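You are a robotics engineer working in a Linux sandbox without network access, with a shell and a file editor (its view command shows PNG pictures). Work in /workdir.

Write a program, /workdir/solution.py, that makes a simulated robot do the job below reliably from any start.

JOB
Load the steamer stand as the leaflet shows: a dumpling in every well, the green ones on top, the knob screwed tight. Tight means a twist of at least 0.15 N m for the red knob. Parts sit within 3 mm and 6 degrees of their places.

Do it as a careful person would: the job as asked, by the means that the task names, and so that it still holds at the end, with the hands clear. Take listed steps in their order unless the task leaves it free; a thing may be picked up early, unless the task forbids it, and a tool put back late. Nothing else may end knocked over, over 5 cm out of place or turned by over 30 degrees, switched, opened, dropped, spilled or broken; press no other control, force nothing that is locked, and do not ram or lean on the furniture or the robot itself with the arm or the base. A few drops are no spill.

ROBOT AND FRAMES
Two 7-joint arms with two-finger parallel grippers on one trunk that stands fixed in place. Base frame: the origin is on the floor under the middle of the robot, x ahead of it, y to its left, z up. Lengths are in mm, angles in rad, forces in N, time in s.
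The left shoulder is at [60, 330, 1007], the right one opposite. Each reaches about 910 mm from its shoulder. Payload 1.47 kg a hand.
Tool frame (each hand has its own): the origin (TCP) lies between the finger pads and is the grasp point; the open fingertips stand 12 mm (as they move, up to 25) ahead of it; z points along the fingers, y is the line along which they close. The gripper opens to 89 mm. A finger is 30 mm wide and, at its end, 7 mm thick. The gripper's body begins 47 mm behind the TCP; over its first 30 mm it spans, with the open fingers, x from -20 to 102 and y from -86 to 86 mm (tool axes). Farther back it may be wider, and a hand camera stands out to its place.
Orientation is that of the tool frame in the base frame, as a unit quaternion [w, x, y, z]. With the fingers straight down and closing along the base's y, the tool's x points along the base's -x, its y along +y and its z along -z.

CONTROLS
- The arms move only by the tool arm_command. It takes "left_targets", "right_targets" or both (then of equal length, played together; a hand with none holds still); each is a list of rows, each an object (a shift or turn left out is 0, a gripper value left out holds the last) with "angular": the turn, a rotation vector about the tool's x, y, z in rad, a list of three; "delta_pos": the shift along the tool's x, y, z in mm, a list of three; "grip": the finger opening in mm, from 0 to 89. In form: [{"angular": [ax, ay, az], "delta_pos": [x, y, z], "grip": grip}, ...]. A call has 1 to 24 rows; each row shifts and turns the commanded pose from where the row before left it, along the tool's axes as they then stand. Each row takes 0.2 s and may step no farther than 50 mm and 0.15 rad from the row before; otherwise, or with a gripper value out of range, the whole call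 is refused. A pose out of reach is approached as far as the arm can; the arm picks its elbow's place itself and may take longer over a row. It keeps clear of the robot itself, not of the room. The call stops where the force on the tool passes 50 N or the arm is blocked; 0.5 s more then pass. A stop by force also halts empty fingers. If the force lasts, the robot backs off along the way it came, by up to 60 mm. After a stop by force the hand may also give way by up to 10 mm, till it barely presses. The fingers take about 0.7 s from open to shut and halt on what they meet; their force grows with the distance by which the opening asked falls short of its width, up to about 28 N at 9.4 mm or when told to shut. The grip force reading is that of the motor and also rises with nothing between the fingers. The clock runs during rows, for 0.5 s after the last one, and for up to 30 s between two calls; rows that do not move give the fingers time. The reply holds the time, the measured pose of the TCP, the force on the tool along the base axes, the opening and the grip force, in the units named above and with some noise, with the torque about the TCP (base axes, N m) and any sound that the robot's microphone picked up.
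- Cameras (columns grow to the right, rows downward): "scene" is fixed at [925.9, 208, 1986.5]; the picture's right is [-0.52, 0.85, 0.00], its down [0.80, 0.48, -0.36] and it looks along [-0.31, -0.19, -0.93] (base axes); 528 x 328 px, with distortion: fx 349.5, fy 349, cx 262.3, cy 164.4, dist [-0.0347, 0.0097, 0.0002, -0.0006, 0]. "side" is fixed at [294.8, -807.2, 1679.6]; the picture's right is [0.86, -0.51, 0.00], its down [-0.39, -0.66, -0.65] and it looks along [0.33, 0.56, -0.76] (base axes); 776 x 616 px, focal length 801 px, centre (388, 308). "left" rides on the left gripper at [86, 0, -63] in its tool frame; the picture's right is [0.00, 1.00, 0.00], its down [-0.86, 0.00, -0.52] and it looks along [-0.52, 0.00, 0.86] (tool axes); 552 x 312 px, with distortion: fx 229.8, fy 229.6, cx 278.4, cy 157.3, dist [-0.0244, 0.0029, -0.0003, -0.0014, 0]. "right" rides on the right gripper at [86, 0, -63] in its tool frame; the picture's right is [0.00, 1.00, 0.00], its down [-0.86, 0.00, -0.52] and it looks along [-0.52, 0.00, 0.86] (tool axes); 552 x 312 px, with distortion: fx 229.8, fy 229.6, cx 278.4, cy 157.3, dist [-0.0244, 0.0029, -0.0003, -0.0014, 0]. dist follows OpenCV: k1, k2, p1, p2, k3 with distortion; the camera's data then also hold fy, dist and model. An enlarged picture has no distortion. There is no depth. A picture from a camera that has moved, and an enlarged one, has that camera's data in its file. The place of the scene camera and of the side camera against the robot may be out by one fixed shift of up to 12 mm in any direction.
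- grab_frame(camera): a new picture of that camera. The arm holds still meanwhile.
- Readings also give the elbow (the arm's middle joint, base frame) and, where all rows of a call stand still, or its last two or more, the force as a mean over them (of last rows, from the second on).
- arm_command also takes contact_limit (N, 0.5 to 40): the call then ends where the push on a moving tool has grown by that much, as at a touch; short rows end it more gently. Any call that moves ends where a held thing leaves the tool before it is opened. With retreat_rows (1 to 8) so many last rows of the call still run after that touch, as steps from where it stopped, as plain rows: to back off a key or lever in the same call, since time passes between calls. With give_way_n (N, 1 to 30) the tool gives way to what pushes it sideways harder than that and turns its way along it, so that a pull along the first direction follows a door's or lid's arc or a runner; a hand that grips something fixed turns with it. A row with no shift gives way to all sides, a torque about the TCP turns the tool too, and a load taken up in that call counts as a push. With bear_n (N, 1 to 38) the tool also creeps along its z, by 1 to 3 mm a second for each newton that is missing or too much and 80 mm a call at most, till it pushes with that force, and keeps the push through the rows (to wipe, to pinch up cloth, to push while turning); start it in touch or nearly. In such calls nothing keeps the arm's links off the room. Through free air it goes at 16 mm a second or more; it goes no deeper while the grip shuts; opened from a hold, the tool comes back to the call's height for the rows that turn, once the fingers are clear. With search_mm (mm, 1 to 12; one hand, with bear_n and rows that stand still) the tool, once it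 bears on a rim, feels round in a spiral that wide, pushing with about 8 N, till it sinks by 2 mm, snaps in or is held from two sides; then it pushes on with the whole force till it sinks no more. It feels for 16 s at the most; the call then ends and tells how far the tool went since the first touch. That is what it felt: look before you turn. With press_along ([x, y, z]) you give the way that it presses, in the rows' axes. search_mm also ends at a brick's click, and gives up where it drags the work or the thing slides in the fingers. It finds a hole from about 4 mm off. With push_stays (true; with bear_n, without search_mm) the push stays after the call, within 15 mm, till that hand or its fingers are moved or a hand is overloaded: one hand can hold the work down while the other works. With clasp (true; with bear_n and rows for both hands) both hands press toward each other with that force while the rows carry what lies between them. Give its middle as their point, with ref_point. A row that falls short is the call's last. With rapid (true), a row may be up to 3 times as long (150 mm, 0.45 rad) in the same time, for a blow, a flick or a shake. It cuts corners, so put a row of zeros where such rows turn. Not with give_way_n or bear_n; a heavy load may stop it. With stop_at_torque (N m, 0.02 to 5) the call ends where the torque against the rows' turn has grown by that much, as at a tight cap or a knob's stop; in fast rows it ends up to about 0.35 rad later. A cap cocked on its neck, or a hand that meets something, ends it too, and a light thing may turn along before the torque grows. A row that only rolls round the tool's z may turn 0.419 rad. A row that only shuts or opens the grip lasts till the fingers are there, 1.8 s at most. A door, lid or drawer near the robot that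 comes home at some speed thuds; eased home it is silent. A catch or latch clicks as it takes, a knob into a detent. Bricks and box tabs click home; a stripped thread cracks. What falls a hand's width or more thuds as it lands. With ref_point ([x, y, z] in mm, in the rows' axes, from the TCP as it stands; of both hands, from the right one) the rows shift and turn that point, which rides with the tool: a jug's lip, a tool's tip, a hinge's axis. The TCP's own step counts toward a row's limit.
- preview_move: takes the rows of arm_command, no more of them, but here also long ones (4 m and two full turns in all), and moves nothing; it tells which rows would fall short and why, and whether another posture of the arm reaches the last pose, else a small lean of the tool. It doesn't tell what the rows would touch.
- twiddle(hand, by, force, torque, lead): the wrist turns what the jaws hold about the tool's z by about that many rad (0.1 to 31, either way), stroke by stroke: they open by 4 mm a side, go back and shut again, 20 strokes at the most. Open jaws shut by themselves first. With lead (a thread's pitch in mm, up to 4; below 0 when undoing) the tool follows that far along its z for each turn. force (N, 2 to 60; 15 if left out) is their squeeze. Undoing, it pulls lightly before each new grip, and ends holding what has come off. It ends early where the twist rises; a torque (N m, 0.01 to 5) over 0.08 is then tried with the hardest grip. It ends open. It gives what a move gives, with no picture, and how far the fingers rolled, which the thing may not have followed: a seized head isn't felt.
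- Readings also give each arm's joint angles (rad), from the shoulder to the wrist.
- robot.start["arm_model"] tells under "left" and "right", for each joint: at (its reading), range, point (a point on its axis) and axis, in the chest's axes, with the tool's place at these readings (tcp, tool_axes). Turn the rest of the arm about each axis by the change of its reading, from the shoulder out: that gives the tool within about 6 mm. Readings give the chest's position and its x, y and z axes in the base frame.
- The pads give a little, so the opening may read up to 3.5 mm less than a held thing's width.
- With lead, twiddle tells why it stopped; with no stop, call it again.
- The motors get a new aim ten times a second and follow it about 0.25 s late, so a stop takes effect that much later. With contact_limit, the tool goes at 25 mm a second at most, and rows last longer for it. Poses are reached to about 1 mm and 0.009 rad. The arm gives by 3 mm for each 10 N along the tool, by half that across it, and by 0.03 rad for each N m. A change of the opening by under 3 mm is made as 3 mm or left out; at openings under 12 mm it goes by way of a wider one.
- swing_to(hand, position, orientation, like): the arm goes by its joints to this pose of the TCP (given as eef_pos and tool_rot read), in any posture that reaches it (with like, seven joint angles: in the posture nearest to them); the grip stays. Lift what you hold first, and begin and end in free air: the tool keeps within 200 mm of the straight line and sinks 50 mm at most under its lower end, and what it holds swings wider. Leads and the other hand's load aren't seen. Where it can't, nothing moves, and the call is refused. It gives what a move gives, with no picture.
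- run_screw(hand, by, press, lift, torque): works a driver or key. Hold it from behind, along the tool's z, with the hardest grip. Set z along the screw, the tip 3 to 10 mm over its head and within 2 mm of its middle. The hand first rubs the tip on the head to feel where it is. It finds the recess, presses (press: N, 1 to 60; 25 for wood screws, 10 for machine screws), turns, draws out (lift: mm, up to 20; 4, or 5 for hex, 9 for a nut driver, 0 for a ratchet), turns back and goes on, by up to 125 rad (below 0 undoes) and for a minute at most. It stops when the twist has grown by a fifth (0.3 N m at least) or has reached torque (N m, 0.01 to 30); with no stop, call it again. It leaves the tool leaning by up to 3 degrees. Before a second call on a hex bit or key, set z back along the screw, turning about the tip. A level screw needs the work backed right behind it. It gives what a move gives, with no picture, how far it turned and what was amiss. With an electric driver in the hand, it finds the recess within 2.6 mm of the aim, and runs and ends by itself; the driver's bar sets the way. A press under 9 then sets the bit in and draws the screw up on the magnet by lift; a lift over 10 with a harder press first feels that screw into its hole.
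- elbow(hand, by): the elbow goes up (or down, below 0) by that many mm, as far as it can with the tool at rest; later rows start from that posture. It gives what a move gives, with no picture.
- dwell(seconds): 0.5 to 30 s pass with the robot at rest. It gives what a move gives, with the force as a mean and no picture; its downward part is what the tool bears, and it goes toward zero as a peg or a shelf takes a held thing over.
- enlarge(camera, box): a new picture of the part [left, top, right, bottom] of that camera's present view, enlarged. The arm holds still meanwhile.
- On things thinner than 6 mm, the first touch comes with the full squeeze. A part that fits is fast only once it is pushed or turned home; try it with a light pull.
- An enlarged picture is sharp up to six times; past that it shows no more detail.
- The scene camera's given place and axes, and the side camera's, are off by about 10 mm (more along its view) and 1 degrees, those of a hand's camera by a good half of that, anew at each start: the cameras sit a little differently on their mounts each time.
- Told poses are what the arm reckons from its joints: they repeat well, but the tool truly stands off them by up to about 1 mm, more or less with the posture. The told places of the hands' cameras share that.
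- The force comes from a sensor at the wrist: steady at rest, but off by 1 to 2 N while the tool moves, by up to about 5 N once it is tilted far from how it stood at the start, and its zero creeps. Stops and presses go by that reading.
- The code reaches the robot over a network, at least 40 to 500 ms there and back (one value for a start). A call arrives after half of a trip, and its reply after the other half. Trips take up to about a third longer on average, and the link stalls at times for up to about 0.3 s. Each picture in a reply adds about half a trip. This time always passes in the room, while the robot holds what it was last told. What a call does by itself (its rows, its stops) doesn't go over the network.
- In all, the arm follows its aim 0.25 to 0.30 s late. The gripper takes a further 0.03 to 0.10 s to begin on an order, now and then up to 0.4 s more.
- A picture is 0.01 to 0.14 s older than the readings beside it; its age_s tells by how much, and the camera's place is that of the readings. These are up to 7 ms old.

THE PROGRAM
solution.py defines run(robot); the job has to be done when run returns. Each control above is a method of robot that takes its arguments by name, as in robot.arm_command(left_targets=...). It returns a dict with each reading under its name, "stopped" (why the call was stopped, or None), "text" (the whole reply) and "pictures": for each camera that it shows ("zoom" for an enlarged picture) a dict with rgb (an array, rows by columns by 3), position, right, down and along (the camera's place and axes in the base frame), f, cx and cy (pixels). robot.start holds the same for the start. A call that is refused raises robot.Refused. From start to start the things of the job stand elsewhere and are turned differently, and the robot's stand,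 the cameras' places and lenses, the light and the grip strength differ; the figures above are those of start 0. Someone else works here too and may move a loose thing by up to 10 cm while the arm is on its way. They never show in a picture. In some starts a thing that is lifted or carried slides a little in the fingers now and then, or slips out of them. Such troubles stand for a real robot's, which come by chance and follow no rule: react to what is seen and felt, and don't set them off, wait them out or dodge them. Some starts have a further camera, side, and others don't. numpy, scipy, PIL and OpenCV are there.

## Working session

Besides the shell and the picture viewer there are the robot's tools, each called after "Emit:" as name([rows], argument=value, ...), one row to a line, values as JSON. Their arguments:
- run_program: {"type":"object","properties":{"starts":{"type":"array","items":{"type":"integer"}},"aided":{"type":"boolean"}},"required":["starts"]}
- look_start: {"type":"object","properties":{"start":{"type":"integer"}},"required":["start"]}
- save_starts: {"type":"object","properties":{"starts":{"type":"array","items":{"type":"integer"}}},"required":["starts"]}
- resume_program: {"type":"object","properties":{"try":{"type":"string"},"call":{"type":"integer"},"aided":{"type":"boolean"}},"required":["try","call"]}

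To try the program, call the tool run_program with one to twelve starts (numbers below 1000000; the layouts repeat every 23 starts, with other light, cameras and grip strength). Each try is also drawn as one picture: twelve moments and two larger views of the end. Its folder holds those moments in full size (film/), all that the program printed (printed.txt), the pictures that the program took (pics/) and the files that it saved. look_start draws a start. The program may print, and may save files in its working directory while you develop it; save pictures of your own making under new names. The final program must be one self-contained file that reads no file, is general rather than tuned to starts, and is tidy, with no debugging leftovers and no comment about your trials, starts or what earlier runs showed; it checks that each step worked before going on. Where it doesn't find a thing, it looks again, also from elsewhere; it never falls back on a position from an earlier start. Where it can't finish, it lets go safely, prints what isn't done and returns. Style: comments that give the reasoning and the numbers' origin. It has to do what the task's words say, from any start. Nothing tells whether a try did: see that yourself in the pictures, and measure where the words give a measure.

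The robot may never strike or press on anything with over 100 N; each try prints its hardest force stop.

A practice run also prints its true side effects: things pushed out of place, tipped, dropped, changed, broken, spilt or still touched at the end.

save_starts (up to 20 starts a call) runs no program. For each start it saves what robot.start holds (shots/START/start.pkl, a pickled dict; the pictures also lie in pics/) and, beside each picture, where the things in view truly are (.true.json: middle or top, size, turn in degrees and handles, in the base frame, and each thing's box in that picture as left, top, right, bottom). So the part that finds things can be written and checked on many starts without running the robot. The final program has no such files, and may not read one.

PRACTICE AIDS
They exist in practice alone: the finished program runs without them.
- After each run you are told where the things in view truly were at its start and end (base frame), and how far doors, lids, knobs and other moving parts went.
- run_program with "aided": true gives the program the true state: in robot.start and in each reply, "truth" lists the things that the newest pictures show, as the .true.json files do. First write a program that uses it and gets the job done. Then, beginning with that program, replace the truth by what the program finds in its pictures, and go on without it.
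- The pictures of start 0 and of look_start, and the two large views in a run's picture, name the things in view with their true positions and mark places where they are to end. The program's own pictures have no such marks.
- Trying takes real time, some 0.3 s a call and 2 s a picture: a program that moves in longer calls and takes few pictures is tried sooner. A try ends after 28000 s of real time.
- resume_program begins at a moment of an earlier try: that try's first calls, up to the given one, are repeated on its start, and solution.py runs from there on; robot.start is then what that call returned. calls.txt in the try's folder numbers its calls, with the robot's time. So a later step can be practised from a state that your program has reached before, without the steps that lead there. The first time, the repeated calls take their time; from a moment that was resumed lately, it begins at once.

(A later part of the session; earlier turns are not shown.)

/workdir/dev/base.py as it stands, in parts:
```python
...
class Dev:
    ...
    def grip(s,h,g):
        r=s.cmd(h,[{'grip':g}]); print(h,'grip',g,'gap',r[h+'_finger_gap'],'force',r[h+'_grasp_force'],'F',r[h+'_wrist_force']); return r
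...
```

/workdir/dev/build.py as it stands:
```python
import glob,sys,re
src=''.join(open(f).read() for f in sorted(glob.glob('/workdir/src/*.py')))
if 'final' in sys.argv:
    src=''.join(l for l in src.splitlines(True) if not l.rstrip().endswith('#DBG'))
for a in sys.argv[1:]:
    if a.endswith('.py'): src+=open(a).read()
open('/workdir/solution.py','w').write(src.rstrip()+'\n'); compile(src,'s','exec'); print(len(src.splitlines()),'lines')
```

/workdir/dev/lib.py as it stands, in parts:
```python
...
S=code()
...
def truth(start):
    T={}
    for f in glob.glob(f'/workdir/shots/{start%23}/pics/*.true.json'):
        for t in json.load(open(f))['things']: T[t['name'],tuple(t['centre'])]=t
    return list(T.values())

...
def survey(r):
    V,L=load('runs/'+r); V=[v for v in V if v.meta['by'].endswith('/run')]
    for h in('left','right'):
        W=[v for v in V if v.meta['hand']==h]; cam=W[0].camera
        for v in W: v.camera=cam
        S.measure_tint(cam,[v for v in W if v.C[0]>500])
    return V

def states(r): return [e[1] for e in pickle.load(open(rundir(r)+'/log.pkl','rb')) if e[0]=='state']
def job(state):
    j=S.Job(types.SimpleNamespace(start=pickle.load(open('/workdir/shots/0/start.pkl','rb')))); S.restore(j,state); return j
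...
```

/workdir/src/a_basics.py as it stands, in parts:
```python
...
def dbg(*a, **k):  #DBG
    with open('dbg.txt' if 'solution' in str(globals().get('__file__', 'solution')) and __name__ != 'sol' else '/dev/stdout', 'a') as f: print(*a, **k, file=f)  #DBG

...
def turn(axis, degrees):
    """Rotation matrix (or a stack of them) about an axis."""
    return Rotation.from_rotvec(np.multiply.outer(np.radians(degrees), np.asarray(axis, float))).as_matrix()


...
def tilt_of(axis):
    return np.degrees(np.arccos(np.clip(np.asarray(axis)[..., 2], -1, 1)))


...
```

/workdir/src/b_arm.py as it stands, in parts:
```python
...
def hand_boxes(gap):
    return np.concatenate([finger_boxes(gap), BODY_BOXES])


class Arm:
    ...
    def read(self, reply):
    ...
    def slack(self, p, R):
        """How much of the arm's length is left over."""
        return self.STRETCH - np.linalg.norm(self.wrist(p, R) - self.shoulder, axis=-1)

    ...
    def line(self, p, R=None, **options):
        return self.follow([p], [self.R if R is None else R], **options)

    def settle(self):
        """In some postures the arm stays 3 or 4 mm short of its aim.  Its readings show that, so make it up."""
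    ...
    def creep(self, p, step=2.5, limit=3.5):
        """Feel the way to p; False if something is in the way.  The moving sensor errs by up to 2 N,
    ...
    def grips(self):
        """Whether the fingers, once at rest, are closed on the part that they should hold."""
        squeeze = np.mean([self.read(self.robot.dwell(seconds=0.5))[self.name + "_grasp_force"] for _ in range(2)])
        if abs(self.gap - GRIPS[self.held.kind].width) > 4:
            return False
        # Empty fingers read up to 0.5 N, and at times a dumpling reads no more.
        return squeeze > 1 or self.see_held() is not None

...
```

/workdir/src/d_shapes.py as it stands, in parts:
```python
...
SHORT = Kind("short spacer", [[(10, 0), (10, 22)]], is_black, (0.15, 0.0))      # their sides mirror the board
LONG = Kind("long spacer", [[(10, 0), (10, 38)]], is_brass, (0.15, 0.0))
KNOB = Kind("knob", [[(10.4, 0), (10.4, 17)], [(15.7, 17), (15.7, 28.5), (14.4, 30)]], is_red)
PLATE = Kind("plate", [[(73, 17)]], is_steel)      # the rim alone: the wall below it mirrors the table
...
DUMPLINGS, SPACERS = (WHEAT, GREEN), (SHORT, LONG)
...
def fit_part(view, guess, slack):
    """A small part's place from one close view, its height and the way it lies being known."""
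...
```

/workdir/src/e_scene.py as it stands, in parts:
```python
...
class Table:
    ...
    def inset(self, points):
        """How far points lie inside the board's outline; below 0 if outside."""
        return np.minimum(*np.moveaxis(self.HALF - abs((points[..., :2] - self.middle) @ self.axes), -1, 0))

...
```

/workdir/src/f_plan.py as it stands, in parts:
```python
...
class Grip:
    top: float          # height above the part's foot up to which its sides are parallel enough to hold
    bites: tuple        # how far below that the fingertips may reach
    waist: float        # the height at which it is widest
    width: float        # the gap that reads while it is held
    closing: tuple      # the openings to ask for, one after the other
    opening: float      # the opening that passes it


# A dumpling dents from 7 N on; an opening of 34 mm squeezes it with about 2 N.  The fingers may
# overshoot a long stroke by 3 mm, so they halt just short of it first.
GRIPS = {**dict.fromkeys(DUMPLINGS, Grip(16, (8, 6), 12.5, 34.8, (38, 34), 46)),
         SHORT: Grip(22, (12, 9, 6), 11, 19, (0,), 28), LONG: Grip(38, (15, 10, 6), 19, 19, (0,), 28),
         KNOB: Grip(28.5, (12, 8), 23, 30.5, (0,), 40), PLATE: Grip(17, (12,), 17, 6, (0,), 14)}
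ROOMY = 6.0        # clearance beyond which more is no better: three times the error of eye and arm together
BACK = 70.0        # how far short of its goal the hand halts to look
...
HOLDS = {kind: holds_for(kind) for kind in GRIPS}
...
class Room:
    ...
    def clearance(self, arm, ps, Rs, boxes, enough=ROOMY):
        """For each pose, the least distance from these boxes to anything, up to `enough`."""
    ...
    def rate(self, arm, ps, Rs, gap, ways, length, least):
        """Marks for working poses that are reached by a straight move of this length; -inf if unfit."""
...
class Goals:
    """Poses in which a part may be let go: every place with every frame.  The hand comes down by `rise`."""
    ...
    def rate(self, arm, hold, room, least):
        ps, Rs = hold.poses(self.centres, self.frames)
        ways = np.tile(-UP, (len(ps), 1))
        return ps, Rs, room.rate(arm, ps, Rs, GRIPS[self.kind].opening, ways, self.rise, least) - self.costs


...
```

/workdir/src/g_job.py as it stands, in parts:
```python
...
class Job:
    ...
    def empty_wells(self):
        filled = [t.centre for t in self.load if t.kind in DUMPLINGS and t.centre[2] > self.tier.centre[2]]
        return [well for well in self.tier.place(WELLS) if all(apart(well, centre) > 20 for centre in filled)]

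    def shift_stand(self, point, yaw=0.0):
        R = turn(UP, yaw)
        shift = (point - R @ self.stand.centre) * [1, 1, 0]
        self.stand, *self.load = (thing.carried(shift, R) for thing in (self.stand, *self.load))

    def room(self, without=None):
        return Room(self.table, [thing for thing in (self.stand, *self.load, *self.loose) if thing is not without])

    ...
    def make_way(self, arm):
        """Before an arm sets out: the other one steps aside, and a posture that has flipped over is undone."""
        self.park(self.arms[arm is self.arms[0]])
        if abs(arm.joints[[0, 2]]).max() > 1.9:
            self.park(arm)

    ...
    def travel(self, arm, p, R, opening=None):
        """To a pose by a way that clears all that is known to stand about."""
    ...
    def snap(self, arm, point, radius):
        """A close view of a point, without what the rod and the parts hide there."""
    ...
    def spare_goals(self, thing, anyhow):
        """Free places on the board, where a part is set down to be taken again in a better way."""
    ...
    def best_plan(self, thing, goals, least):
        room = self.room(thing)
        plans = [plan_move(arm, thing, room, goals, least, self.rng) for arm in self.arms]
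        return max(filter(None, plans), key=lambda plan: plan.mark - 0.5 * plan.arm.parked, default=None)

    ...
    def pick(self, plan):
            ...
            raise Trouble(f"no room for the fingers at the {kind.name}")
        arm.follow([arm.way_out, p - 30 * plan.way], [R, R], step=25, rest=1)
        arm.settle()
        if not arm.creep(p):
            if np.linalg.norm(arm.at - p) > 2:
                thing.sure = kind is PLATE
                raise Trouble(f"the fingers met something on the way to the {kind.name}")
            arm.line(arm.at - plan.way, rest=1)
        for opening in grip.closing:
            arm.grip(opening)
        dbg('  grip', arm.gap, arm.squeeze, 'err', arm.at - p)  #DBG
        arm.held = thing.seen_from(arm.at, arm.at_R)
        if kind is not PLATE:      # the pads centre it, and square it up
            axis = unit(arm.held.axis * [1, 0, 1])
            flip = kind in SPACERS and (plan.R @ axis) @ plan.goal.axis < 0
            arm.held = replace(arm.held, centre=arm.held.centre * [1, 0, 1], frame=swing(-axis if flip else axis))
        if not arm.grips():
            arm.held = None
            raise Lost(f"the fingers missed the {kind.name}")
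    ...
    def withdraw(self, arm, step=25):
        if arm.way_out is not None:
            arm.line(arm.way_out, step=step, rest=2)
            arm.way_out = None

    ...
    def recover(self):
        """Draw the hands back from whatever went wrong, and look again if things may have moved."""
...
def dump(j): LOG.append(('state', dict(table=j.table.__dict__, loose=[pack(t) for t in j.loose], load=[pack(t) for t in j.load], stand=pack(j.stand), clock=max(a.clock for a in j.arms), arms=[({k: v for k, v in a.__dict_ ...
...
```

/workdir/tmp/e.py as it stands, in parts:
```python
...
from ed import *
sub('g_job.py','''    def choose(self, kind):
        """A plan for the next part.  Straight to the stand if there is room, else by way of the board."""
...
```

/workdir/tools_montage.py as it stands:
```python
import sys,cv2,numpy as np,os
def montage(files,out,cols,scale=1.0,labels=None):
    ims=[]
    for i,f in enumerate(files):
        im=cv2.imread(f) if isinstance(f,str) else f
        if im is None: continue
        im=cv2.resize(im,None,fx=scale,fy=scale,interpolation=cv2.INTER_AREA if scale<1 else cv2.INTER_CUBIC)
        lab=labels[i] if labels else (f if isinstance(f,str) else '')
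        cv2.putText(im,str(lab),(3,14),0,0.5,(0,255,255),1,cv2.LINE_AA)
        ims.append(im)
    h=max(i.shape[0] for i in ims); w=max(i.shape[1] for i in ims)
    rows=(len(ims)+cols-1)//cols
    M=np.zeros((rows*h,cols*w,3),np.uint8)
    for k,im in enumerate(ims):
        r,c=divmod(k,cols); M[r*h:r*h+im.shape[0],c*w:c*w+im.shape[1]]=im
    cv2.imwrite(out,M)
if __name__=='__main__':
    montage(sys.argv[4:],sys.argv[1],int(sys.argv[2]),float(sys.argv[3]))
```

```bash
cd /workdir && ls -d runs/00[89]* runs/01[012]*; cut -c1-200 runs/011_*/printed.txt | head -50; tail -40 runs/011_*/solution.py | cut -c1-220 | head -50
```

```text
runs/008_start4
runs/009_start0
runs/010_start0
runs/011_start0
runs/012_start0
left go [ 400  400 1050] err [-0.4 -0.2  0.2] [-0.11  0.   -0.11] F [0.1, -0.6, 0.1] T [0.08, 0.0, 0.0] gap 88.8 0.1 t 2.4
--- dumpling [ 630. -151.  783.] 38
right go [ 624.75 -151.    846.17] err [-0.05 -0.1  -0.27] [0.   0.05 0.  ] F [-0.2, -0.4, 0.5] T [0.03, 0.03, 0.03] gap 48.3 0.0 t 5.1
right go [ 624.75 -151.    796.17] err [ 0.45 -0.4   0.53] [0.11 0.05 0.02] F [-0.3, -0.6, 0.0] T [0.07, -0.03, 0.06] gap 48.3 0.0 t 6.5
right grip 38 gap 38.4 force 0.0 F [-0.5, -0.8, 0.3]
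gap 38.4 0.0 [ 0.   -0.25  0.13]
right go [ 624.75 -151.    811.17] err [-0.55  0.4  -0.97] [-0.11 -0.06 -0.02] F [-0.4, -0.6, 0.3] T [0.08, -0.02, 0.04] gap 38.4 0.2 t 10.6
lifted gap 38.4 0.0 [ 0.16 -0.09 -0.34]
right go [ 624.75 -151.    796.67] err [0.35 0.2  0.73] [-0.11 -0.06 -0.02] F [-0.4, -0.7, 0.1] T [0.09, -0.03, 0.06] gap 38.4 0.0 t 13.2
right grip 48 gap 48.3 force 0.2 F [-0.4, -0.7, 0.1]
right go [ 624.75 -151.    846.17] err [-0.05 -0.4  -0.07] [0.11 0.05 0.02] F [-0.6, -0.7, 0.0] T [0.11, -0.05, 0.07] gap 48.3 0.0 t 15.1
--- dumpling [ 559. -291.  783.] 37
right go [ 553.75 -291.    846.17] err [-0.05  0.7   0.13] [ 0.24  0.17 -0.08] F [0.0, -0.5, 0.2] T [0.07, 0.03, 0.04] gap 48.3 0.1 t 17.3
right go [ 553.75 -291.    796.17] err [0.55 0.1  0.03] [-0.23  0.05 -0.04] F [0.1, -0.5, 0.7] T [0.09, -0.03, 0.04] gap 48.3 0.4 t 19.4
right grip 37 gap 37.6 force 1.5 F [-0.8, 1.6, 3.9]
gap 37.6 1.2 [-0.94  2.12  3.18]
right go [ 553.75 -291.    811.17] err [-0.75 -1.4  -2.47] [-0.23  0.05 -0.04] F [-0.2, -0.2, 0.0] T [0.02, 0.02, 0.03] gap 37.6 0.1 t 23.5
lifted gap 37.6 0.0 [-0.1   0.14 -0.74]
right go [ 553.75 -291.    796.67] err [0.45 0.5  0.93] [-0.23  0.05 -0.04] F [-0.1, -0.8, 0.0] T [0.11, 0.02, 0.06] gap 37.6 0.4 t 26.1
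right grip 48 gap 48.3 force 0.1 F [0.0, -0.6, 0.3]
right go [ 553.75 -291.    846.17] err [-0.55 -0.7   0.03] [ 0.02 -0.3  -0.11] F [0.0, -0.4, -0.2] T [0.05, 0.02, 0.04] gap 48.3 0.1 t 28.1
--- dumpling [ 487. -151.  783.] 36.5
right go [ 481.75 -151.    846.17] err [-0.55  0.1   0.63] [0.23 0.17 0.04] F [-0.1, -0.4, 0.4] T [0.06, 0.02, 0.04] gap 48.3 0.1 t 29.4
right go [ 481.75 -151.    796.17] err [ 1.05 -0.5  -0.07] [-0.24  0.05  0.08] F [-0.6, -1.1, 0.9] T [0.14, 0.01, 0.08] gap 48.3 0.0 t 30.8
right grip 36.5 gap 36.8 force 0.8 F [0.0, 0.9, 3.0]
gap 36.8 0.8 [0.43 1.67 2.57]
right go [ 481.75 -151.    811.17] err [-0.85 -0.8  -1.47] [-0.06  0.05 -0.36] F [-0.4, -0.6, -0.5] T [0.08, -0.05, 0.05] gap 36.8 0.7 t 35.1
lifted gap 36.8 0.5 [ 0.12  0.17 -0.86]
right go [ 481.75 -151.    796.67] err [0.75 0.2  0.63] [-0.04  0.05  0.23] F [-0.2, -0.4, 0.2] T [0.06, -0.01, 0.05] gap 36.8 0.9 t 37.7
right grip 48 gap 47.7 force 0.1 F [-0.2, -0.4, 0.3]
right go [ 481.75 -151.    846.17] err [-0.65 -0.2  -0.77] [-0.05  0.05  0.34] F [-0.4, -0.5, -0.2] T [0.07, -0.05, 0.04] gap 47.7 0.1 t 39.7
--- dumpling [ 655. -218.  783.] 36
right go [ 649.75 -218.    846.17] err [ 0.95 -0.6   0.53] [ 0.18  0.05 -0.43] F [-0.3, -0.3, 0.5] T [0.04, 0.0, 0.04] gap 47.7 0.0 t 41.3
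right go [ 649.75 -218.    796.17] err [-0.95  0.    0.43] [ 0.11 -0.19  0.02] F [-0.1, -0.5, 0.0] T [0.07, 0.01, 0.04] gap 47.7 0.0 t 42.6
right grip 36 gap 36.5 force 1.5 F [-0.6, -0.9, 2.6]
gap 36.5 1.2 [-0.47 -0.26  2.75]
right go [ 649.75 -218.    811.17] err [ 0.25 -0.3  -1.27] [0.   0.05 0.  ] F [-0.3, -0.6, 0.4] T [0.09, 0.0, 0.05] gap 36.0 1.0 t 46.7
lifted gap 36.0 0.8 [-0.38  0.13 -0.05]
right go [ 649.75 -218.    796.67] err [-0.05  0.6   0.63] [0.   0.05 0.  ] F [-0.1, 0.0, 1.2] T [0.0, 0.08, 0.03] gap 36.0 1.3 t 49.3
right grip 48 gap 48.0 force 0.0 F [-0.3, -0.2, 0.1]
right go [ 649.75 -218.    846.17] err [-0.75  0.1  -0.17] [0.   0.05 0.  ] F [-0.1, -0.1, 0.2] T [0.02, 0.01, 0.03] gap 48.0 0.0 t 51.3
--- dumpling [ 557. -358.  783.] 35
right go [ 551.75 -358.    846.17] err [ 0.55 -0.5   0.83] [-0.05 -0.19  0.34] F [0.0, -0.1, 0.2] T [0.01, 0.02, 0.04] gap 48.0 0.0 t 53.1
right go [ 551.75 -358.    796.17] err [ 0.05  0.8  -0.17] [ 0.04  0.05 -0.23] F [0.2, -0.8, 0.5] T [0.1, 0.06, 0.06] gap 48.0 0.0 t 54.5
right grip 35 gap 36.5 force 2.9 F [-0.5, 0.6, 6.1]
gap 36.0 2.9 [-1.34  0.64  3.93]
right go [ 551.75 -358.    811.17] err [-0.85  0.   -2.27] [ 0.04  0.17 -0.23] F [-0.4, -0.4, -0.1] T [0.05, -0.03, 0.04] gap 35.5 0.7 t 58.7
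lifted gap 35.5 1.1 [-1.21 -0.5  -2.42]
right go [ 551.75 -358.    796.67] err [ 0.35 -0.2   0.63] [-0.05  0.17  0.34] F [-0.4, -0.7, 1.2] T [0.02, 0.01, 0.03] gap 35.5 1.3 t 61.3
right grip 48 gap 47.7 force 0.1 F [-0.1, -0.7, 0.4]
        if R is None: R=s.pose(h)[1]
        r=s.cmd(h,s.rows(h,p,R,step,ang,grip),**k)
        pp,RR=s.pose(h)
        print(h,'go',np.array(p),'err',pp-p,np.degrees(Rot.from_matrix(RR@R.T).as_rotvec()),'F',r[h+'_wrist_force'],'T',r[h+'_ft_torque'],'gap',r[h+'_finger_gap'],r[h+'_grasp_force'],'t',r['clock'])
        return r
    def grip(s,h,g):
        r=s.cmd(h,[{'grip':g}]); print(h,'grip',g,'gap',r[h+'_finger_gap'],'force',r[h+'_grasp_force'],'F',r[h+'_wrist_force']); return r
    def keep(s,r,tag=''):
        for c,p in r['pictures'].items():
            s.log.append(dict(tag=tag,cam=c,pic=dict(p),state={k:v for k,v in s.last.items() if k not in('pictures','text','arm_model')}))
    def zoom(s,cam,box,tag=''):
        r=s.r.enlarge(camera=cam,box=[int(round(b)) for b in box]); s.upd(r); s.keep(r,tag or cam); return r['pictures']['zoom']
    def frame(s,cam,tag=''):
        r=s.r.grab_frame(camera=cam); s.upd(r); s.keep(r,tag or cam); return r['pictures'][cam]
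    def cam(s,c):
        pic=dict(s.r.start['pictures'][c]) if c in s.r.start['pictures'] else dict(f=229.8,cx=278.4,cy=157.3)
        if c in('left','right'):
            p,R=s.pose(c); pic['position']=p+R@[86,0,-63]; pic['right']=R@[0,1,0]; pic['down']=R@[-.856,0,-.517]; pic['along']=R@[-.517,0,.856]
        return pic
    def zoom_at(s,c,P,half,tag=''):
        pic=s.cam(c); d=np.array(P,float)-pic['position']; z=d@pic['along']
        u=pic['cx']+pic['f']*(d@pic['right'])/z; v=pic['cy']+pic['f']*(d@pic['down'])/z; h=half*pic['f']/z
        W,H={'side':(776,616),'scene':(528,328)}.get(c,(552,312))
        return s.zoom(c,[max(0,u-h),max(0,v-h),min(W,u+h),min(H,v+h)],tag)
    def save(s): pickle.dump(s.log,open('log.pkl','wb'))
def run(robot):
    d=Dev(robot)
    T=[t for t in robot.start['truth'] if t['name']=='wheat dumpling']
    d.go('left',[400,400,1050])
    for t,g in zip(T,(38,37,36.5,36,35,34,32,0)):
        P=np.array(t['centre'],float); R=att(0,18)
        print('--- dumpling',P,g)
        G=np.array([P[0],P[1],769+11.])-R@[0,0,17]
        d.go('right',G+[0,0,50],R,grip=48); d.go('right',G,R,step=15)
        r=robot.dwell(seconds=.5); f0=np.array(r['right_mean force'])
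        d.grip('right',g); r=robot.dwell(seconds=.5); print('gap',r['right_finger_gap'],r['right_grasp_force'],np.array(r['right_mean force'])-f0)
        r=d.go('right',G+[0,0,15],R,step=10); r=robot.dwell(seconds=1); print('lifted gap',r['right_finger_gap'],r['right_grasp_force'],np.array(r['right_mean force'])-f0)
        d.zoom('right',[200,140,356,270],str(g))
        d.go('right',G+[0,0,.5],R,step=8); d.grip('right',48); d.go('right',G+[0,0,50],R)
    d.save()
```

```bash
cd /workdir && for d in runs/031_* runs/028_*; do echo -n "$d: "; grep "^  grip 3[0-9]" $d/dbg.txt | awk '{printf "%s/%s ", $2, $3}'; echo; done
```

```text
runs/031_start1: 33.6/13.8 35.2/1.0 35.2/2.6 35.5/3.9 36.8/0.3 35.5/3.2 35.2/2.4 35.2/3.7 33.9/12.1 33.9/3.3 35.2/3.3 35.2/1.4 34.9/2.3 32.0/19.5 35.5/3.7 31.4/27.5 
runs/031_start10: 35.2/2.7 35.2/3.1 34.7/2.4 35.2/2.6 34.7/2.4 34.7/2.6 34.7/1.2 35.2/1.5 34.7/2.0 34.7/8.5 34.7/1.7 35.2/1.3 34.7/3.0 35.2/1.9 34.7/2.3 
runs/031_start12: 34.8/3.4 34.8/2.0 34.5/1.7 34.8/2.6 34.5/2.1 34.8/2.8 34.8/2.0 34.5/2.7 34.8/2.3 34.8/2.2 35.1/0.1 34.8/2.2 34.8/2.7 34.8/1.2 34.8/2.5 31.2/27.6 31.2/27.6 
runs/031_start18: 32.4/21.5 34.8/3.3 33.6/0.0 34.4/8.9 35.2/3.9 34.0/4.0 34.4/2.8 35.2/3.2 35.6/4.4 35.2/1.2 35.2/2.5 35.2/2.3 35.2/2.1 33.6/12.1 35.2/4.1 35.2/2.7 34.4/3.2 31.2/27.9 31.2/28.1 
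runs/031_start21: 34.8/2.0 35.2/3.2 35.2/2.6 35.2/2.1 34.8/1.9 34.8/2.1 35.2/2.1 34.8/2.4 34.5/2.1 35.6/1.6 35.2/1.8 34.8/2.1 34.8/2.6 35.2/2.5 
runs/031_start3: 33.2/4.3 35.1/3.3 33.5/8.5 35.1/1.9 33.5/4.2 33.5/3.5 32.7/21.1 34.8/1.6 34.8/0.2 35.1/2.0 34.8/1.9 33.5/1.8 34.0/1.3 34.8/2.2 34.3/1.7 
runs/031_start4: 35.2/2.9 34.7/3.0 34.7/2.3 34.5/2.0 34.7/1.5 34.7/2.3 34.7/1.9 34.7/2.0 34.7/1.7 34.7/1.7 34.7/1.7 34.7/1.6 34.7/1.6 34.7/3.0 
runs/031_start5: 34.1/0.1 31.6/15.1 34.7/2.3 34.7/4.8 36.0/4.3 34.4/3.3 35.6/2.9 34.1/6.5 35.3/2.3 35.3/2.1 32.5/16.5 36.0/4.0 37.5/0.0 36.9/0.1 34.1/11.7 34.7/3.5 
runs/031_start7: 35.3/3.1 34.6/2.4 34.3/2.4 34.6/3.0 34.6/1.8 34.6/2.4 35.3/1.6 34.3/2.0 34.6/2.9 34.6/2.1 34.6/3.1 34.6/2.7 34.6/2.9 
runs/031_start8: 34.8/2.0 34.8/3.1 34.8/4.4 36.4/0.2 34.3/3.7 34.8/2.5 35.6/4.8 35.6/5.3 34.3/3.9 35.1/2.4 34.3/4.3 35.1/2.4 34.3/3.1 31.7/27.9 
runs/028_start17: 35.2/3.1 35.2/3.1 35.2/2.6 35.2/3.1 35.2/2.7 35.2/3.1 35.2/2.7 35.2/3.0 35.5/2.4 35.2/2.3 35.2/2.7 35.2/2.1 31.6/22.5 31.6/22.9 
runs/028_start20: 35.3/2.6 35.0/4.6 34.6/3.2 35.0/3.0 35.3/2.1 35.3/2.0 35.0/2.0 35.0/3.1 35.3/2.9 32.3/20.8 35.3/2.1 35.3/2.3 36.1/2.8 35.0/2.4 31.5/27.8 31.5/27.7 
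runs/028_start22: 35.6/3.0 35.3/2.2 35.3/2.6 35.3/2.7 35.3/2.7 35.3/3.1 34.9/2.0 34.9/2.8 35.3/2.7 35.3/2.4 35.3/3.5 35.3/1.7 34.9/2.8 31.3/19.7 
```

```bash
cd /workdir && cat > dev/t4.py <<'E'
def work(self):
    self.recover(); dump(self)
    def call(arm,rows):
        t=arm.clock; arm.read(self.robot.arm_command(**{arm.name+'_targets':rows})); return f"{arm.gap}/{arm.squeeze:.0f}"
    def wait(arm,s=.5):
        arm.read(self.robot.dwell(seconds=s)); return f"{arm.gap}/{arm.squeeze:.0f}"
    wig=lambda g,k:{'grip':g,'delta_pos':[0,0,.01*(-1)**k]}
    ST={'one':lambda a:call(a,[{'grip':34}]),
        'onemove':lambda a:call(a,[wig(34,0)]),
        'two+wait':lambda a:(call(a,[{'grip':37.5}]),wait(a,2),call(a,[wig(34,0)]))[-1],
        'ramp3':lambda a:call(a,[wig(g,g) for g in (43,40,37,34)]),
        'ramp1':lambda a:call(a,[wig(g,g) for g in range(45,33,-1)]),
        'ramp.5':lambda a:call(a,[wig(46-.5*k,k) for k in range(1,25)])}
    def test(arm,name,n):
        out=[]
        for k in range(n):
            out.append(' '.join([ST[name](arm)]+[wait(arm) for _ in range(3)])); call(arm,[{'grip':46}]); wait(arm,1)
        dbg(name,' | '.join(out))
    arm=self.arms[1]; arm.grip(46)
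    for name in ST: test(arm,name,3)
    things=sorted([t for t in self.loose if t.kind in DUMPLINGS and tilt_of(t.axis)<10 and t.match>.75],key=lambda t:-self.table.inset(t.centre))
    for name,thing in zip(ST,things):
        plan=self.best_plan(thing,self.spare_goals(thing,True),2); arm=plan.arm; p,R=plan.pick; self.plan=plan
        self.make_way(arm); self.travel(arm,p-BACK*plan.way,R,46)
        fit=fit_part(self.snap(arm,thing.centre,33),thing,6)
        if fit.match<.5: dbg('moved'); self.loose.remove(thing); self.survey(); continue
        p=p+fit.centre-thing.centre; arm.way_out=arm.p
        arm.line(p-30*plan.way,rest=1); arm.settle(); arm.creep(p)
        dbg('ON',end=' '); test(arm,name,6); self.withdraw(arm)
Job.work=work
E
python3 dev/build.py dev/t4.py
```

```text
1986 lines
```

Emit:
run_program(starts=[1,5], aided=true)

```text
start 1: the program ran to its end; ended at 756 s after 471 calls; force stops 0; side effects: none; picture: runs/032_start1/film.png
truly, at the start (base frame, mm): steamer stand middle [578.0, 90.0, 853.0], turned -90.0 degrees; short spacer middle [453.0, 41.0, 780.0], turned -97.0 degrees; steamer plate middle [624.0, 622.0, 777.0], turned -29.0 degrees; wheat dumpling middle [693.0, -170.0, 779.0], turned 88.0 degrees; wheat dumpling middle [559.0, -241.0, 783.0], turned 71.0 degrees; wheat dumpling middle [473.0, 102.0, 783.0], turned 32.0 degrees; wheat dumpling middle [647.0, -347.0, 783.0], turned -16.0 degrees; long spacer middle [577.0, -184.0, 788.0], turned 46.0 degrees; steamer plate middle [516.0, 402.0, 777.0], turned -70.0 degrees; wheat dumpling middle [557.0, -308.0, 783.0], turned 71.0 degrees; wheat dumpling middle [491.0, -215.0, 783.0], turned 178.0 degrees; wheat dumpling middle [629.0, -237.0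, 783.0], turned -145.0 degrees; wheat dumpling middle [559.0, -96.0, 783.0], turned -101.0 degrees; long spacer middle [603.0, -20.0, 788.0], turned -90.0 degrees; steamer plate middle [600.0, 254.0, 777.0], turned -50.0 degrees; spinach dumpling middle [534.0, -427.0, 774.0], turned 57.0 degrees
truly, at the end (base frame, mm): steamer stand middle [578.0, 90.0, 853.0], turned -90.0 degrees; short spacer middle [453.0, 41.0, 780.0], turned -97.0 degrees; steamer plate middle [624.0, 622.0, 777.0], turned -29.0 degrees; wheat dumpling middle [693.0, -170.0, 779.0], turned 87.0 degrees; wheat dumpling middle [559.0, -241.0, 783.0], turned 71.0 degrees; wheat dumpling middle [473.0, 102.0, 783.0], turned 32.0 degrees; wheat dumpling middle [647.0, -347.0, 783.0], turned -16.0 degrees; long spacer middle [577.0, -184.0, 788.0], turned 46.0 degrees; steamer plate middle [516.0, 402.0, 777.0], turned -70.0 degrees; wheat dumpling middle [557.0, -307.0, 783.0], turned 69.0 degrees; wheat dumpling middle [491.0, -215.0, 783.0], turned 178.0 degrees; wheat dumpling middle [630.0, -237.0, 783.0], turned -144.0 degrees; wheat dumpling middle [558.0, -96.0, 783.0], turned -102.0 degrees; long spacer middle [603.0, -20.0, 788.0], turned -90.0 degrees; steamer plate middle [600.0, 254.0, 777.0], turned -50.0 degrees; spinach dumpling middle [534.0, -427.0, 774.0], turned 57.0 degrees
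The stand is loaded and its knob is tight.
real 900

start 5: the program ran to its end; ended at 647 s after 470 calls; force stops 0; side effects: none; picture: runs/032_start5/film.png
truly, at the start (base frame, mm): steamer stand middle [628.0, -60.0, 853.0], turned -90.0 degrees; short spacer middle [539.0, -203.0, 780.0], turned -77.0 degrees; steamer plate middle [610.0, 458.0, 777.0], turned -165.0 degrees; wheat dumpling middle [672.0, -226.0, 783.0], turned 168.0 degrees; wheat dumpling middle [609.0, -391.0, 783.0], turned 71.0 degrees; wheat dumpling middle [537.0, -251.0, 783.0], turned 104.0 degrees; wheat dumpling middle [722.0, -332.0, 783.0], turned -144.0 degrees; long spacer middle [591.0, -161.0, 788.0], turned 139.0 degrees; steamer plate middle [566.0, 252.0, 777.0], turned -70.0 degrees; wheat dumpling middle [607.0, -458.0, 783.0], turned 71.0 degrees; wheat dumpling middle [540.0, -320.0, 783.0], turned -154.0 degrees; wheat dumpling middle [670.0, -576.0, 774.0], turned 62.0 degrees; wheat dumpling middle [609.0, -246.0, 783.0], turned -101.0 degrees; long spacer middle [510.0, -168.0, 788.0], turned -80.0 degrees; steamer plate middle [650.0, 104.0, 777.0], turned -50.0 degrees; spinach dumpling middle [522.0, -424.0, 783.0], turned -54.0 degrees
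truly, at the end (base frame, mm): steamer stand middle [628.0, -60.0, 853.0], turned -90.0 degrees; short spacer middle [539.0, -203.0, 780.0], turned -77.0 degrees; steamer plate middle [610.0, 458.0, 777.0], turned -165.0 degrees; wheat dumpling middle [672.0, -228.0, 783.0], turned 168.0 degrees; wheat dumpling middle [609.0, -391.0, 783.0], turned 71.0 degrees; wheat dumpling middle [538.0, -251.0, 783.0], turned 105.0 degrees; wheat dumpling middle [722.0, -332.0, 783.0], turned -144.0 degrees; long spacer middle [591.0, -161.0, 788.0], turned 139.0 degrees; steamer plate middle [566.0, 252.0, 777.0], turned -70.0 degrees; wheat dumpling middle [607.0, -458.0, 783.0], turned 70.0 degrees; wheat dumpling middle [540.0, -319.0, 783.0], turned -154.0 degrees; wheat dumpling middle [670.0, -576.0, 774.0], turned 62.0 degrees; wheat dumpling middle [610.0, -246.0, 783.0], turned -101.0 degrees; long spacer middle [510.0, -168.0, 788.0], turned -80.0 degrees; steamer plate middle [650.0, 104.0, 777.0], turned -50.0 degrees; spinach dumpling middle [522.0, -424.0, 783.0], turned -54.0 degrees
The stand is loaded and its knob is tight.
real 776
```

```bash
cd /workdir && grep -hv "settle\|calib\|survey" runs/032_start*/dbg.txt | cut -c1-260
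```

```text
one 34.6/0 34.6/0 34.6/0 34.6/0 | 34.6/0 34.6/0 34.6/0 34.6/0 | 34.6/0 34.6/0 34.6/0 34.6/0
onemove 34.6/0 34.6/0 34.6/0 34.6/0 | 34.6/0 34.6/0 34.6/0 34.6/0 | 34.6/0 34.6/0 34.6/0 34.6/0
two+wait 34.6/0 34.6/0 34.6/0 34.6/0 | 34.6/0 34.6/0 34.6/0 34.6/0 | 34.6/0 34.6/0 34.6/0 34.6/0
ramp3 33.9/0 33.9/0 33.9/0 33.9/0 | 33.6/0 33.6/0 33.6/0 33.6/0 | 33.6/0 33.6/0 33.6/0 33.6/0
ramp1 33.6/0 33.6/0 33.6/0 33.6/0 | 33.3/0 33.3/0 33.3/0 33.3/0 | 34.6/0 34.6/0 34.6/0 34.6/0
ramp.5 34.6/0 34.6/0 34.6/0 34.6/0 | 34.6/0 34.6/0 34.6/0 34.6/0 | 34.6/0 34.6/0 34.6/0 34.6/0
ON one 35.8/6 34.9/2 34.9/2 34.9/2 | 33.6/17 31.4/18 36.8/0 34.9/3 | 35.5/5 34.9/2 34.9/2 34.9/2 | 34.9/3 34.9/2 34.9/3 34.9/2 | 35.5/4 34.9/2 34.9/2 34.9/2 | 33.6/4 33.6/3 33.6/4 33.6/3
ON onemove 35.5/3 35.2/2 35.2/2 35.2/2 | 35.2/3 35.2/2 34.9/2 35.2/2 | 34.9/3 34.9/3 34.9/2 34.9/2 | 36.8/0 34.6/3 34.6/4 34.6/3 | 35.2/3 35.2/3 35.2/2 35.2/2 | 34.9/3 34.9/2 35.2/3 35.2/2
ON two+wait 34.9/2 34.9/3 34.9/2 34.9/2 | 36.5/0 37.1/1 34.9/2 34.9/3 | 32.0/22 34.6/4 34.6/2 34.6/2 | 33.6/3 33.6/3 33.6/3 33.6/3 | 34.6/3 34.6/3 34.6/3 34.6/2 | 35.2/3 34.9/2 34.9/2 34.9/2
ON ramp3 35.2/2 35.2/3 34.9/3 34.9/2 | 33.6/5 33.6/4 33.6/4 33.6/4 | 34.9/3 34.9/2 34.9/3 34.9/2 | 33.6/4 33.6/4 33.6/4 33.6/4 | 33.6/5 33.6/4 33.6/4 33.6/4 | 33.6/4 33.6/4 33.6/4 33.6/4
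ON ramp1 33.9/3 33.9/3 33.9/3 33.9/3 | 34.9/3 34.9/2 34.9/2 34.9/2 | 35.2/2 35.2/2 35.2/1 35.2/2 | 35.2/5 34.9/2 34.9/2 34.9/2 | 34.9/2 34.9/2 34.9/2 34.9/2 | 34.6/3 34.6/2 34.6/3 34.6/2
ON ramp.5 34.9/3 34.9/2 34.9/2 34.9/2 | 34.6/3 34.6/3 34.6/2 34.6/2 | 35.2/2 35.2/2 35.2/2 35.2/2 | 34.6/2 34.6/3 34.6/2 34.6/2 | 33.9/4 33.9/3 33.9/3 33.9/3 | 34.9/2 34.9/2 34.9/2 34.9/2
one 33.5/0 33.5/0 33.5/0 33.5/0 | 33.5/0 33.5/0 33.5/0 33.5/0 | 33.5/0 33.5/0 33.5/0 33.5/0
onemove 33.5/0 33.5/0 33.5/0 33.5/0 | 33.5/0 33.5/0 33.5/0 33.5/0 | 33.5/0 33.5/0 33.5/0 33.5/0
two+wait 33.5/0 33.5/0 33.5/0 33.5/0 | 33.5/0 33.5/0 33.5/0 33.5/0 | 33.5/0 33.5/0 33.5/0 33.5/0
ramp3 34.1/0 34.1/0 34.1/0 34.1/0 | 34.1/0 34.1/0 34.1/0 34.1/0 | 34.1/0 34.1/0 34.1/0 34.1/0
ramp1 35.6/0 35.6/0 35.6/0 35.6/0 | 33.5/0 33.5/0 33.5/0 33.5/0 | 35.6/0 35.6/0 35.6/0 35.6/0
ramp.5 34.4/0 34.4/0 34.4/0 34.4/0 | 34.4/0 34.4/0 34.4/0 34.4/0 | 34.4/0 34.4/0 34.4/0 34.4/0
ON one 34.7/3 35.3/2 34.7/2 34.7/2 | 35.3/3 35.3/2 35.3/2 35.3/3 | 35.3/2 35.3/2 35.3/2 35.3/3 | 35.3/3 35.3/2 35.3/2 35.3/2 | 35.3/2 35.3/3 35.3/2 35.3/2 | 35.3/2 35.3/2 35.3/2 35.3/2
ON onemove 35.6/3 35.3/3 35.3/2 35.3/2 | 35.3/3 35.3/2 35.3/2 35.3/3 | 35.3/2 35.3/2 35.3/2 35.3/2 | 35.6/3 35.3/2 35.3/2 35.3/2 | 35.6/2 35.3/2 35.3/2 35.3/2 | 35.6/2 35.3/2 35.3/2 35.3/2
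ON two+wait 35.6/3 35.3/2 35.3/2 35.3/2 | 34.4/3 35.3/2 35.3/2 35.3/2 | 35.3/2 35.3/2 35.3/2 35.3/2 | 34.7/4 34.4/3 34.4/3 34.4/3 | 35.3/2 35.3/2 35.3/2 35.3/2 | 34.7/2 34.7/3 34.7/3 34.7/3
ON ramp3 34.7/7 35.3/3 35.3/2 35.3/2 | 34.7/3 34.7/3 34.7/2 34.7/3 | 35.6/3 35.3/2 35.3/2 35.3/2 | 36.3/3 34.7/2 34.7/2 34.7/3 | 33.5/17 35.3/2 35.3/2 35.3/2 | 32.9/16 35.3/2 35.3/2 35.3/2
ON ramp1 35.6/3 35.3/2 35.3/2 35.3/2 | 35.6/3 35.3/2 35.3/2 35.3/2 | 35.3/2 35.3/3 35.3/3 35.3/3 | 34.7/4 34.7/4 34.7/4 34.7/3 | 35.6/3 35.3/2 35.3/2 35.3/2 | 34.7/3 35.6/3 35.3/3 35.3/2
ON ramp.5 36.0/4 35.3/2 35.3/2 35.3/2 | 36.9/0 35.3/2 35.3/2 35.3/2 | 35.3/2 35.3/2 35.3/2 35.3/2 | 34.7/2 34.7/2 34.7/2 34.7/2 | 34.7/2 34.7/2 35.3/2 35.3/2 | 35.6/2 35.6/2 35.6/2 35.6/2
```

```bash
cd /workdir && python3 - <<'E'
import sys; sys.path.insert(0,'dev'); from ed import *
sub('f_plan.py','''    closing: tuple      # the openings to ask for, one after the other''','''    closed: float       # the opening to ask for''')
cut('f_plan.py','# A dumpling dents from','ROOMY =','''# A dumpling dents from 7 N on; an opening of 34 mm squeezes it with about 2 N.
GRIPS = {**dict.fromkeys(DUMPLINGS, Grip(16, (8, 6), 12.5, 34.8, 34, 46)),
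         SHORT: Grip(22, (12, 9, 6), 11, 19, 0, 28), LONG: Grip(38, (15, 10, 6), 19, 19, 0, 28),
         KNOB: Grip(28.5, (12, 8), 23, 30.5, 0, 40), PLATE: Grip(17, (12,), 17, 6, 0, 14)}
''')
sub('g_job.py','''        for opening in grip.closing:
            arm.grip(opening)
''','''        arm.grip(grip.closed)
''')
sub('b_arm.py','''        squeeze = np.mean([self.read(self.robot.dwell(seconds=0.5))[self.name + "_grasp_force"] for _ in range(2)])
''','''        for _ in range(8):       # on a soft thing they may bounce for a few seconds
            gap, squeeze = self.gap, self.squeeze
            self.read(self.robot.dwell(seconds=0.5))
            if abs(self.gap - gap) < 0.5 and abs(self.squeeze - squeeze) < 1:
                break
''','''        return squeeze > 1 or''','''        return squeeze + self.squeeze > 2 or''')
E
cat > dev/w1.py <<'E'
from lib import *
print([(s,[t['centre'][:2] for t in truth(s) if 'stand' in t['name']][0]) for s in range(23)])
st=[s for s in states('031_start3') if len(s['load'])==2][0]
for xy in (678,90),(678,40),(678,-10),(678,-60),(628,40):
    j=job(st); j.loose=[]; j.shift_stand(np.r_[xy,0.]); room=j.room()
    for well in sorted(j.empty_wells(),key=lambda w:-w[0])[:2]:
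      for drop in 0,4,8:
        g=S.Goals(S.WHEAT,[(well+S.UP*(14.5+drop),0)],[(f,0,0) for f in S.turn(S.UP,np.arange(0,360,5))],70,True)
        res=[]
        for arm in j.arms:
            for h in S.HOLDS[S.WHEAT]:
                if abs(h.pitch)>71: continue
                ps,Rs,m=g.rate(arm,h,room,0); i=m.argmax()
                if m[i]>-99: res.append((round(m[i]-h.cost,1),arm.name[0],h.pitch,int(h.spot[0]),i*5,round(min(room.clearance(arm,ps[i:i+1]+S.UP*b,Rs[i:i+1],S.hand_boxes(46))[0] for b in(0,12,36,60)),1),round(float(arm.slack(ps[i],Rs[i])))))
        res.sort(reverse=True); print(xy,well[:2].round(),drop,len(res),str(res[:3]).replace('np.float64',''))
E
time python3 dev/w1.py
```

```text
[(0, [578.0, 40.0]), (1, [578.0, 90.0]), (2, [578.0, -10.0]), (3, [678.0, 90.0]), (4, [678.0, 40.0]), (5, [628.0, -60.0]), (6, [628.0, 40.0]), (7, [628.0, 40.0]), (8, [628.0, -60.0]), (9, [578.0, -10.0]), (10, [678.0, 40.0]), (11, [628.0, -10.0]), (12, [578.0, -10.0]), (13, [578.0, -10.0]), (14, [628.0, -10.0]), (15, [628.0, -60.0]), (16, [628.0, -10.0]), (17, [628.0, -10.0]), (18, [622.0, 47.0]), (19, [628.0, -10.0]), (20, [578.0, 90.0]), (21, [678.0, 40.0]), (22, [624.0, -8.0])]
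(678, 90) [708.  58.] 0 15 [((-6.2), 'l', 0, -5, np.int64(295), (1.2), 21), ((-6.7), 'l', 0, -5, np.int64(295), (1.2), 21), ((-7.1), 'l', 0, 0, np.int64(295), (0.1), 18)]
(678, 90) [708.  58.] 4 35 [((-5.7), 'l', 0, -5, np.int64(305), (2.4), 21), ((-6.2), 'l', 0, -5, np.int64(295), (1.2), 21), ((-6.8), 'l', 0, 0, np.int64(100), (0.1), 17)]
(678, 90) [708.  58.] 8 121 [((-4.1), 'l', 0, -5, np.int64(310), (3.5), 21), ((-4.6), 'l', 0, -5, np.int64(310), (3.5), 21), ((-5.1), 'r', -20, -5, np.int64(245), (2.8), 36)]
(678, 90) [708. 119.] 0 40 [((-2.0), 'l', -10, -5, np.int64(50), (6.0), 21), ((-2.5), 'l', -10, -10, np.int64(60), (6.0), 30), ((-2.7), 'l', -10, -5, np.int64(50), (4.7), 21)]
(678, 90) [708. 119.] 4 73 [((-1.5), 'l', -10, -5, np.int64(50), (6.0), 21), ((-2.0), 'l', -10, -5, np.int64(50), (6.0), 21), ((-2.0), 'l', -10, -10, np.int64(60), (6.0), 29)]
(678, 90) [708. 119.] 8 98 [((-0.9), 'l', 0, 0, np.int64(50), (6.0), 37), ((-1.2), 'l', 0, 5, np.int64(70), (6.0), 37), ((-1.5), 'l', -10, -5, np.int64(50), (6.0), 20)]
(678, 40) [708.   8.] 0 18 [((-7.8), 'r', -20, -10, np.int64(270), (1.1), 26), ((-7.9), 'r', -20, -10, np.int64(275), (0.6), 19), ((-8.0), 'r', 28, 10, np.int64(95), (0.6), 29)]
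(678, 40) [708.   8.] 4 41 [((-6.7), 'r', 40, 10, np.int64(105), (3.3), 11), ((-7.1), 'r', -20, -10, np.int64(270), (1.3), 26), ((-7.2), 'r', 28, 10, np.int64(100), (2.2), 19)]
(678, 40) [708.   8.] 8 114 [((-4.1), 'r', -10, 0, np.int64(255), (3.6), 20), ((-4.4), 'r', 10, 0, np.int64(75), (3.6), 20), ((-4.8), 'r', -20, -5, np.int64(245), (2.8), 57)]
(678, 40) [708.  69.] 0 36 [((-3.1), 'l', -10, -10, np.int64(65), (5.7), 19), ((-3.3), 'l', -10, -10, np.int64(65), (5.0), 19), ((-5.6), 'l', 20, 10, np.int64(250), (3.5), 21)]
(678, 40) [708.  69.] 4 66 [((-2.4), 'l', -10, -10, np.int64(65), (5.9), 18), ((-2.8), 'l', -10, -10, np.int64(65), (6.0), 18), ((-4.3), 'l', 20, 10, np.int64(250), (4.7), 20)]
(678, 40) [708.  69.] 8 96 [((-1.3), 'l', 0, 0, np.int64(50), (6.0), 20), ((-1.6), 'l', 0, 5, np.int64(70), (6.0), 21), ((-2.3), 'l', 0, 10, np.int64(85), (6.0), 23)]
(678, -10) [708. -42.] 0 28 [((-5.2), 'r', -10, -10, np.int64(285), (3.1), 17), ((-5.5), 'r', -10, -10, np.int64(285), (3.3), 16), ((-5.6), 'r', 20, 10, np.int64(105), (2.9), 21)]
(678, -10) [708. -42.] 4 48 [((-5.2), 'r', 20, 10, np.int64(105), (3.4), 21), ((-5.2), 'r', -20, -10, np.int64(285), (3.4), 21), ((-5.4), 'r', 28, 10, np.int64(105), (3.4), 22)]
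(678, -10) [708. -42.] 8 100 [((-3.0), 'r', -10, -10, np.int64(280), (5.7), 19), ((-3.4), 'r', -10, -5, np.int64(280), (4.5), 20), ((-3.6), 'r', 10, 5, np.int64(90), (4.3), 27)]
(678, -10) [708.  19.] 0 19 [((-6.7), 'l', 28, 10, np.int64(255), (2.2), 17), ((-6.7), 'l', 20, 10, np.int64(260), (2.4), 21), ((-6.7), 'l', -20, -10, np.int64(80), (2.4), 21)]
(678, -10) [708.  19.] 4 43 [((-5.6), 'l', 20, 10, np.int64(260), (3.0), 21), ((-5.6), 'l', -20, -10, np.int64(80), (3.0), 21), ((-6.1), 'l', 20, 10, np.int64(260), (3.0), 21)]
(678, -10) [708.  19.] 8 102 [((-3.7), 'l', -10, -5, np.int64(90), (4.3), 18), ((-3.8), 'l', 10, 5, np.int64(270), (4.3), 18), ((-4.0), 'l', 20, 10, np.int64(260), (5.1), 20)]
(678, -60) [708. -92.] 0 37 [((-2.6), 'r', -10, -10, np.int64(295), (6.0), 26), ((-2.9), 'r', -10, -5, np.int64(305), (4.7), 18), ((-3.1), 'r', -10, -10, np.int64(295), (5.0), 26)]
(678, -60) [708. -92.] 4 59 [((-2.1), 'r', -10, -10, np.int64(295), (6.0), 25), ((-2.5), 'r', -10, -5, np.int64(305), (5.0), 17), ((-2.6), 'r', -10, -10, np.int64(295), (6.0), 25)]
(678, -60) [708. -92.] 8 95 [((-1.1), 'r', 0, 0, np.int64(295), (6.0), 29), ((-1.4), 'r', 0, 5, np.int64(280), (6.0), 29), ((-2.1), 'r', 0, 10, np.int64(270), (6.0), 32)]
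(678, -60) [708. -31.] 0 15 [((-7.5), 'r', -52, 0, np.int64(250), (1.0), 134), ((-8.2), 'l', -52, 0, np.int64(200), (0.4), 96), ((-8.3), 'l', -20, -10, np.int64(90), (0.3), 17)]
(678, -60) [708. -31.] 4 43 [((-6.8), 'l', 34, 10, np.int64(260), (2.8), 16), ((-7.0), 'r', -52, 0, np.int64(250), (1.1), 134), ((-7.0), 'l', -36, -10, np.int64(80), (2.7), 17)]
(678, -60) [708. -31.] 8 109 [((-5.1), 'l', -10, 5, np.int64(110), (2.9), 17), ((-5.3), 'l', -20, -5, np.int64(110), (2.4), 43), ((-5.5), 'l', 10, -5, np.int64(290), (2.9), 17)]
(628, 40) [658.   8.] 0 58 [((-1.9), 'r', -10, -5, np.int64(310), (6.0), 24), ((-2.4), 'r', -10, -5, np.int64(310), (5.0), 24), ((-2.4), 'r', -10, -10, np.int64(295), (6.0), 35)]
(628, 40) [658.   8.] 4 94 [((-1.4), 'r', -10, -5, np.int64(310), (6.0), 24), ((-1.8), 'r', -10, -10, np.int64(295), (6.0), 35), ((-1.9), 'r', -10, -5, np.int64(310), (6.0), 24)]
(628, 40) [658.   8.] 8 182 [((-1.1), 'r', 0, 0, np.int64(295), (6.0), 32), ((-1.3), 'r', 0, 5, np.int64(280), (6.0), 34), ((-1.3), 'l', 0, 0, np.int64(295), (6.0), 40)]
(628, 40) [658.  69.] 0 53 [((-1.2), 'l', -10, -5, np.int64(50), (6.0), 54), ((-1.9), 'l', -10, -5, np.int64(50), (4.7), 54), ((-1.9), 'l', -10, -10, np.int64(50), (6.0), 55)]
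(628, 40) [658.  69.] 4 81 [((-0.7), 'l', -10, -5, np.int64(50), (6.0), 54), ((-1.2), 'l', -10, -5, np.int64(50), (6.0), 53), ((-1.4), 'l', -10, -10, np.int64(50), (6.0), 55)]
(628, 40) [658.  69.] 8 129 [((-0.5), 'l', 0, 0, np.int64(50), (6.0), 66), ((-0.7), 'l', -10, -5, np.int64(50), (6.0), 53), ((-0.8), 'l', 0, 5, np.int64(50), (6.0), 65)]
real	0m37.340s
user	0m32.874s
sys	0m4.454s
```

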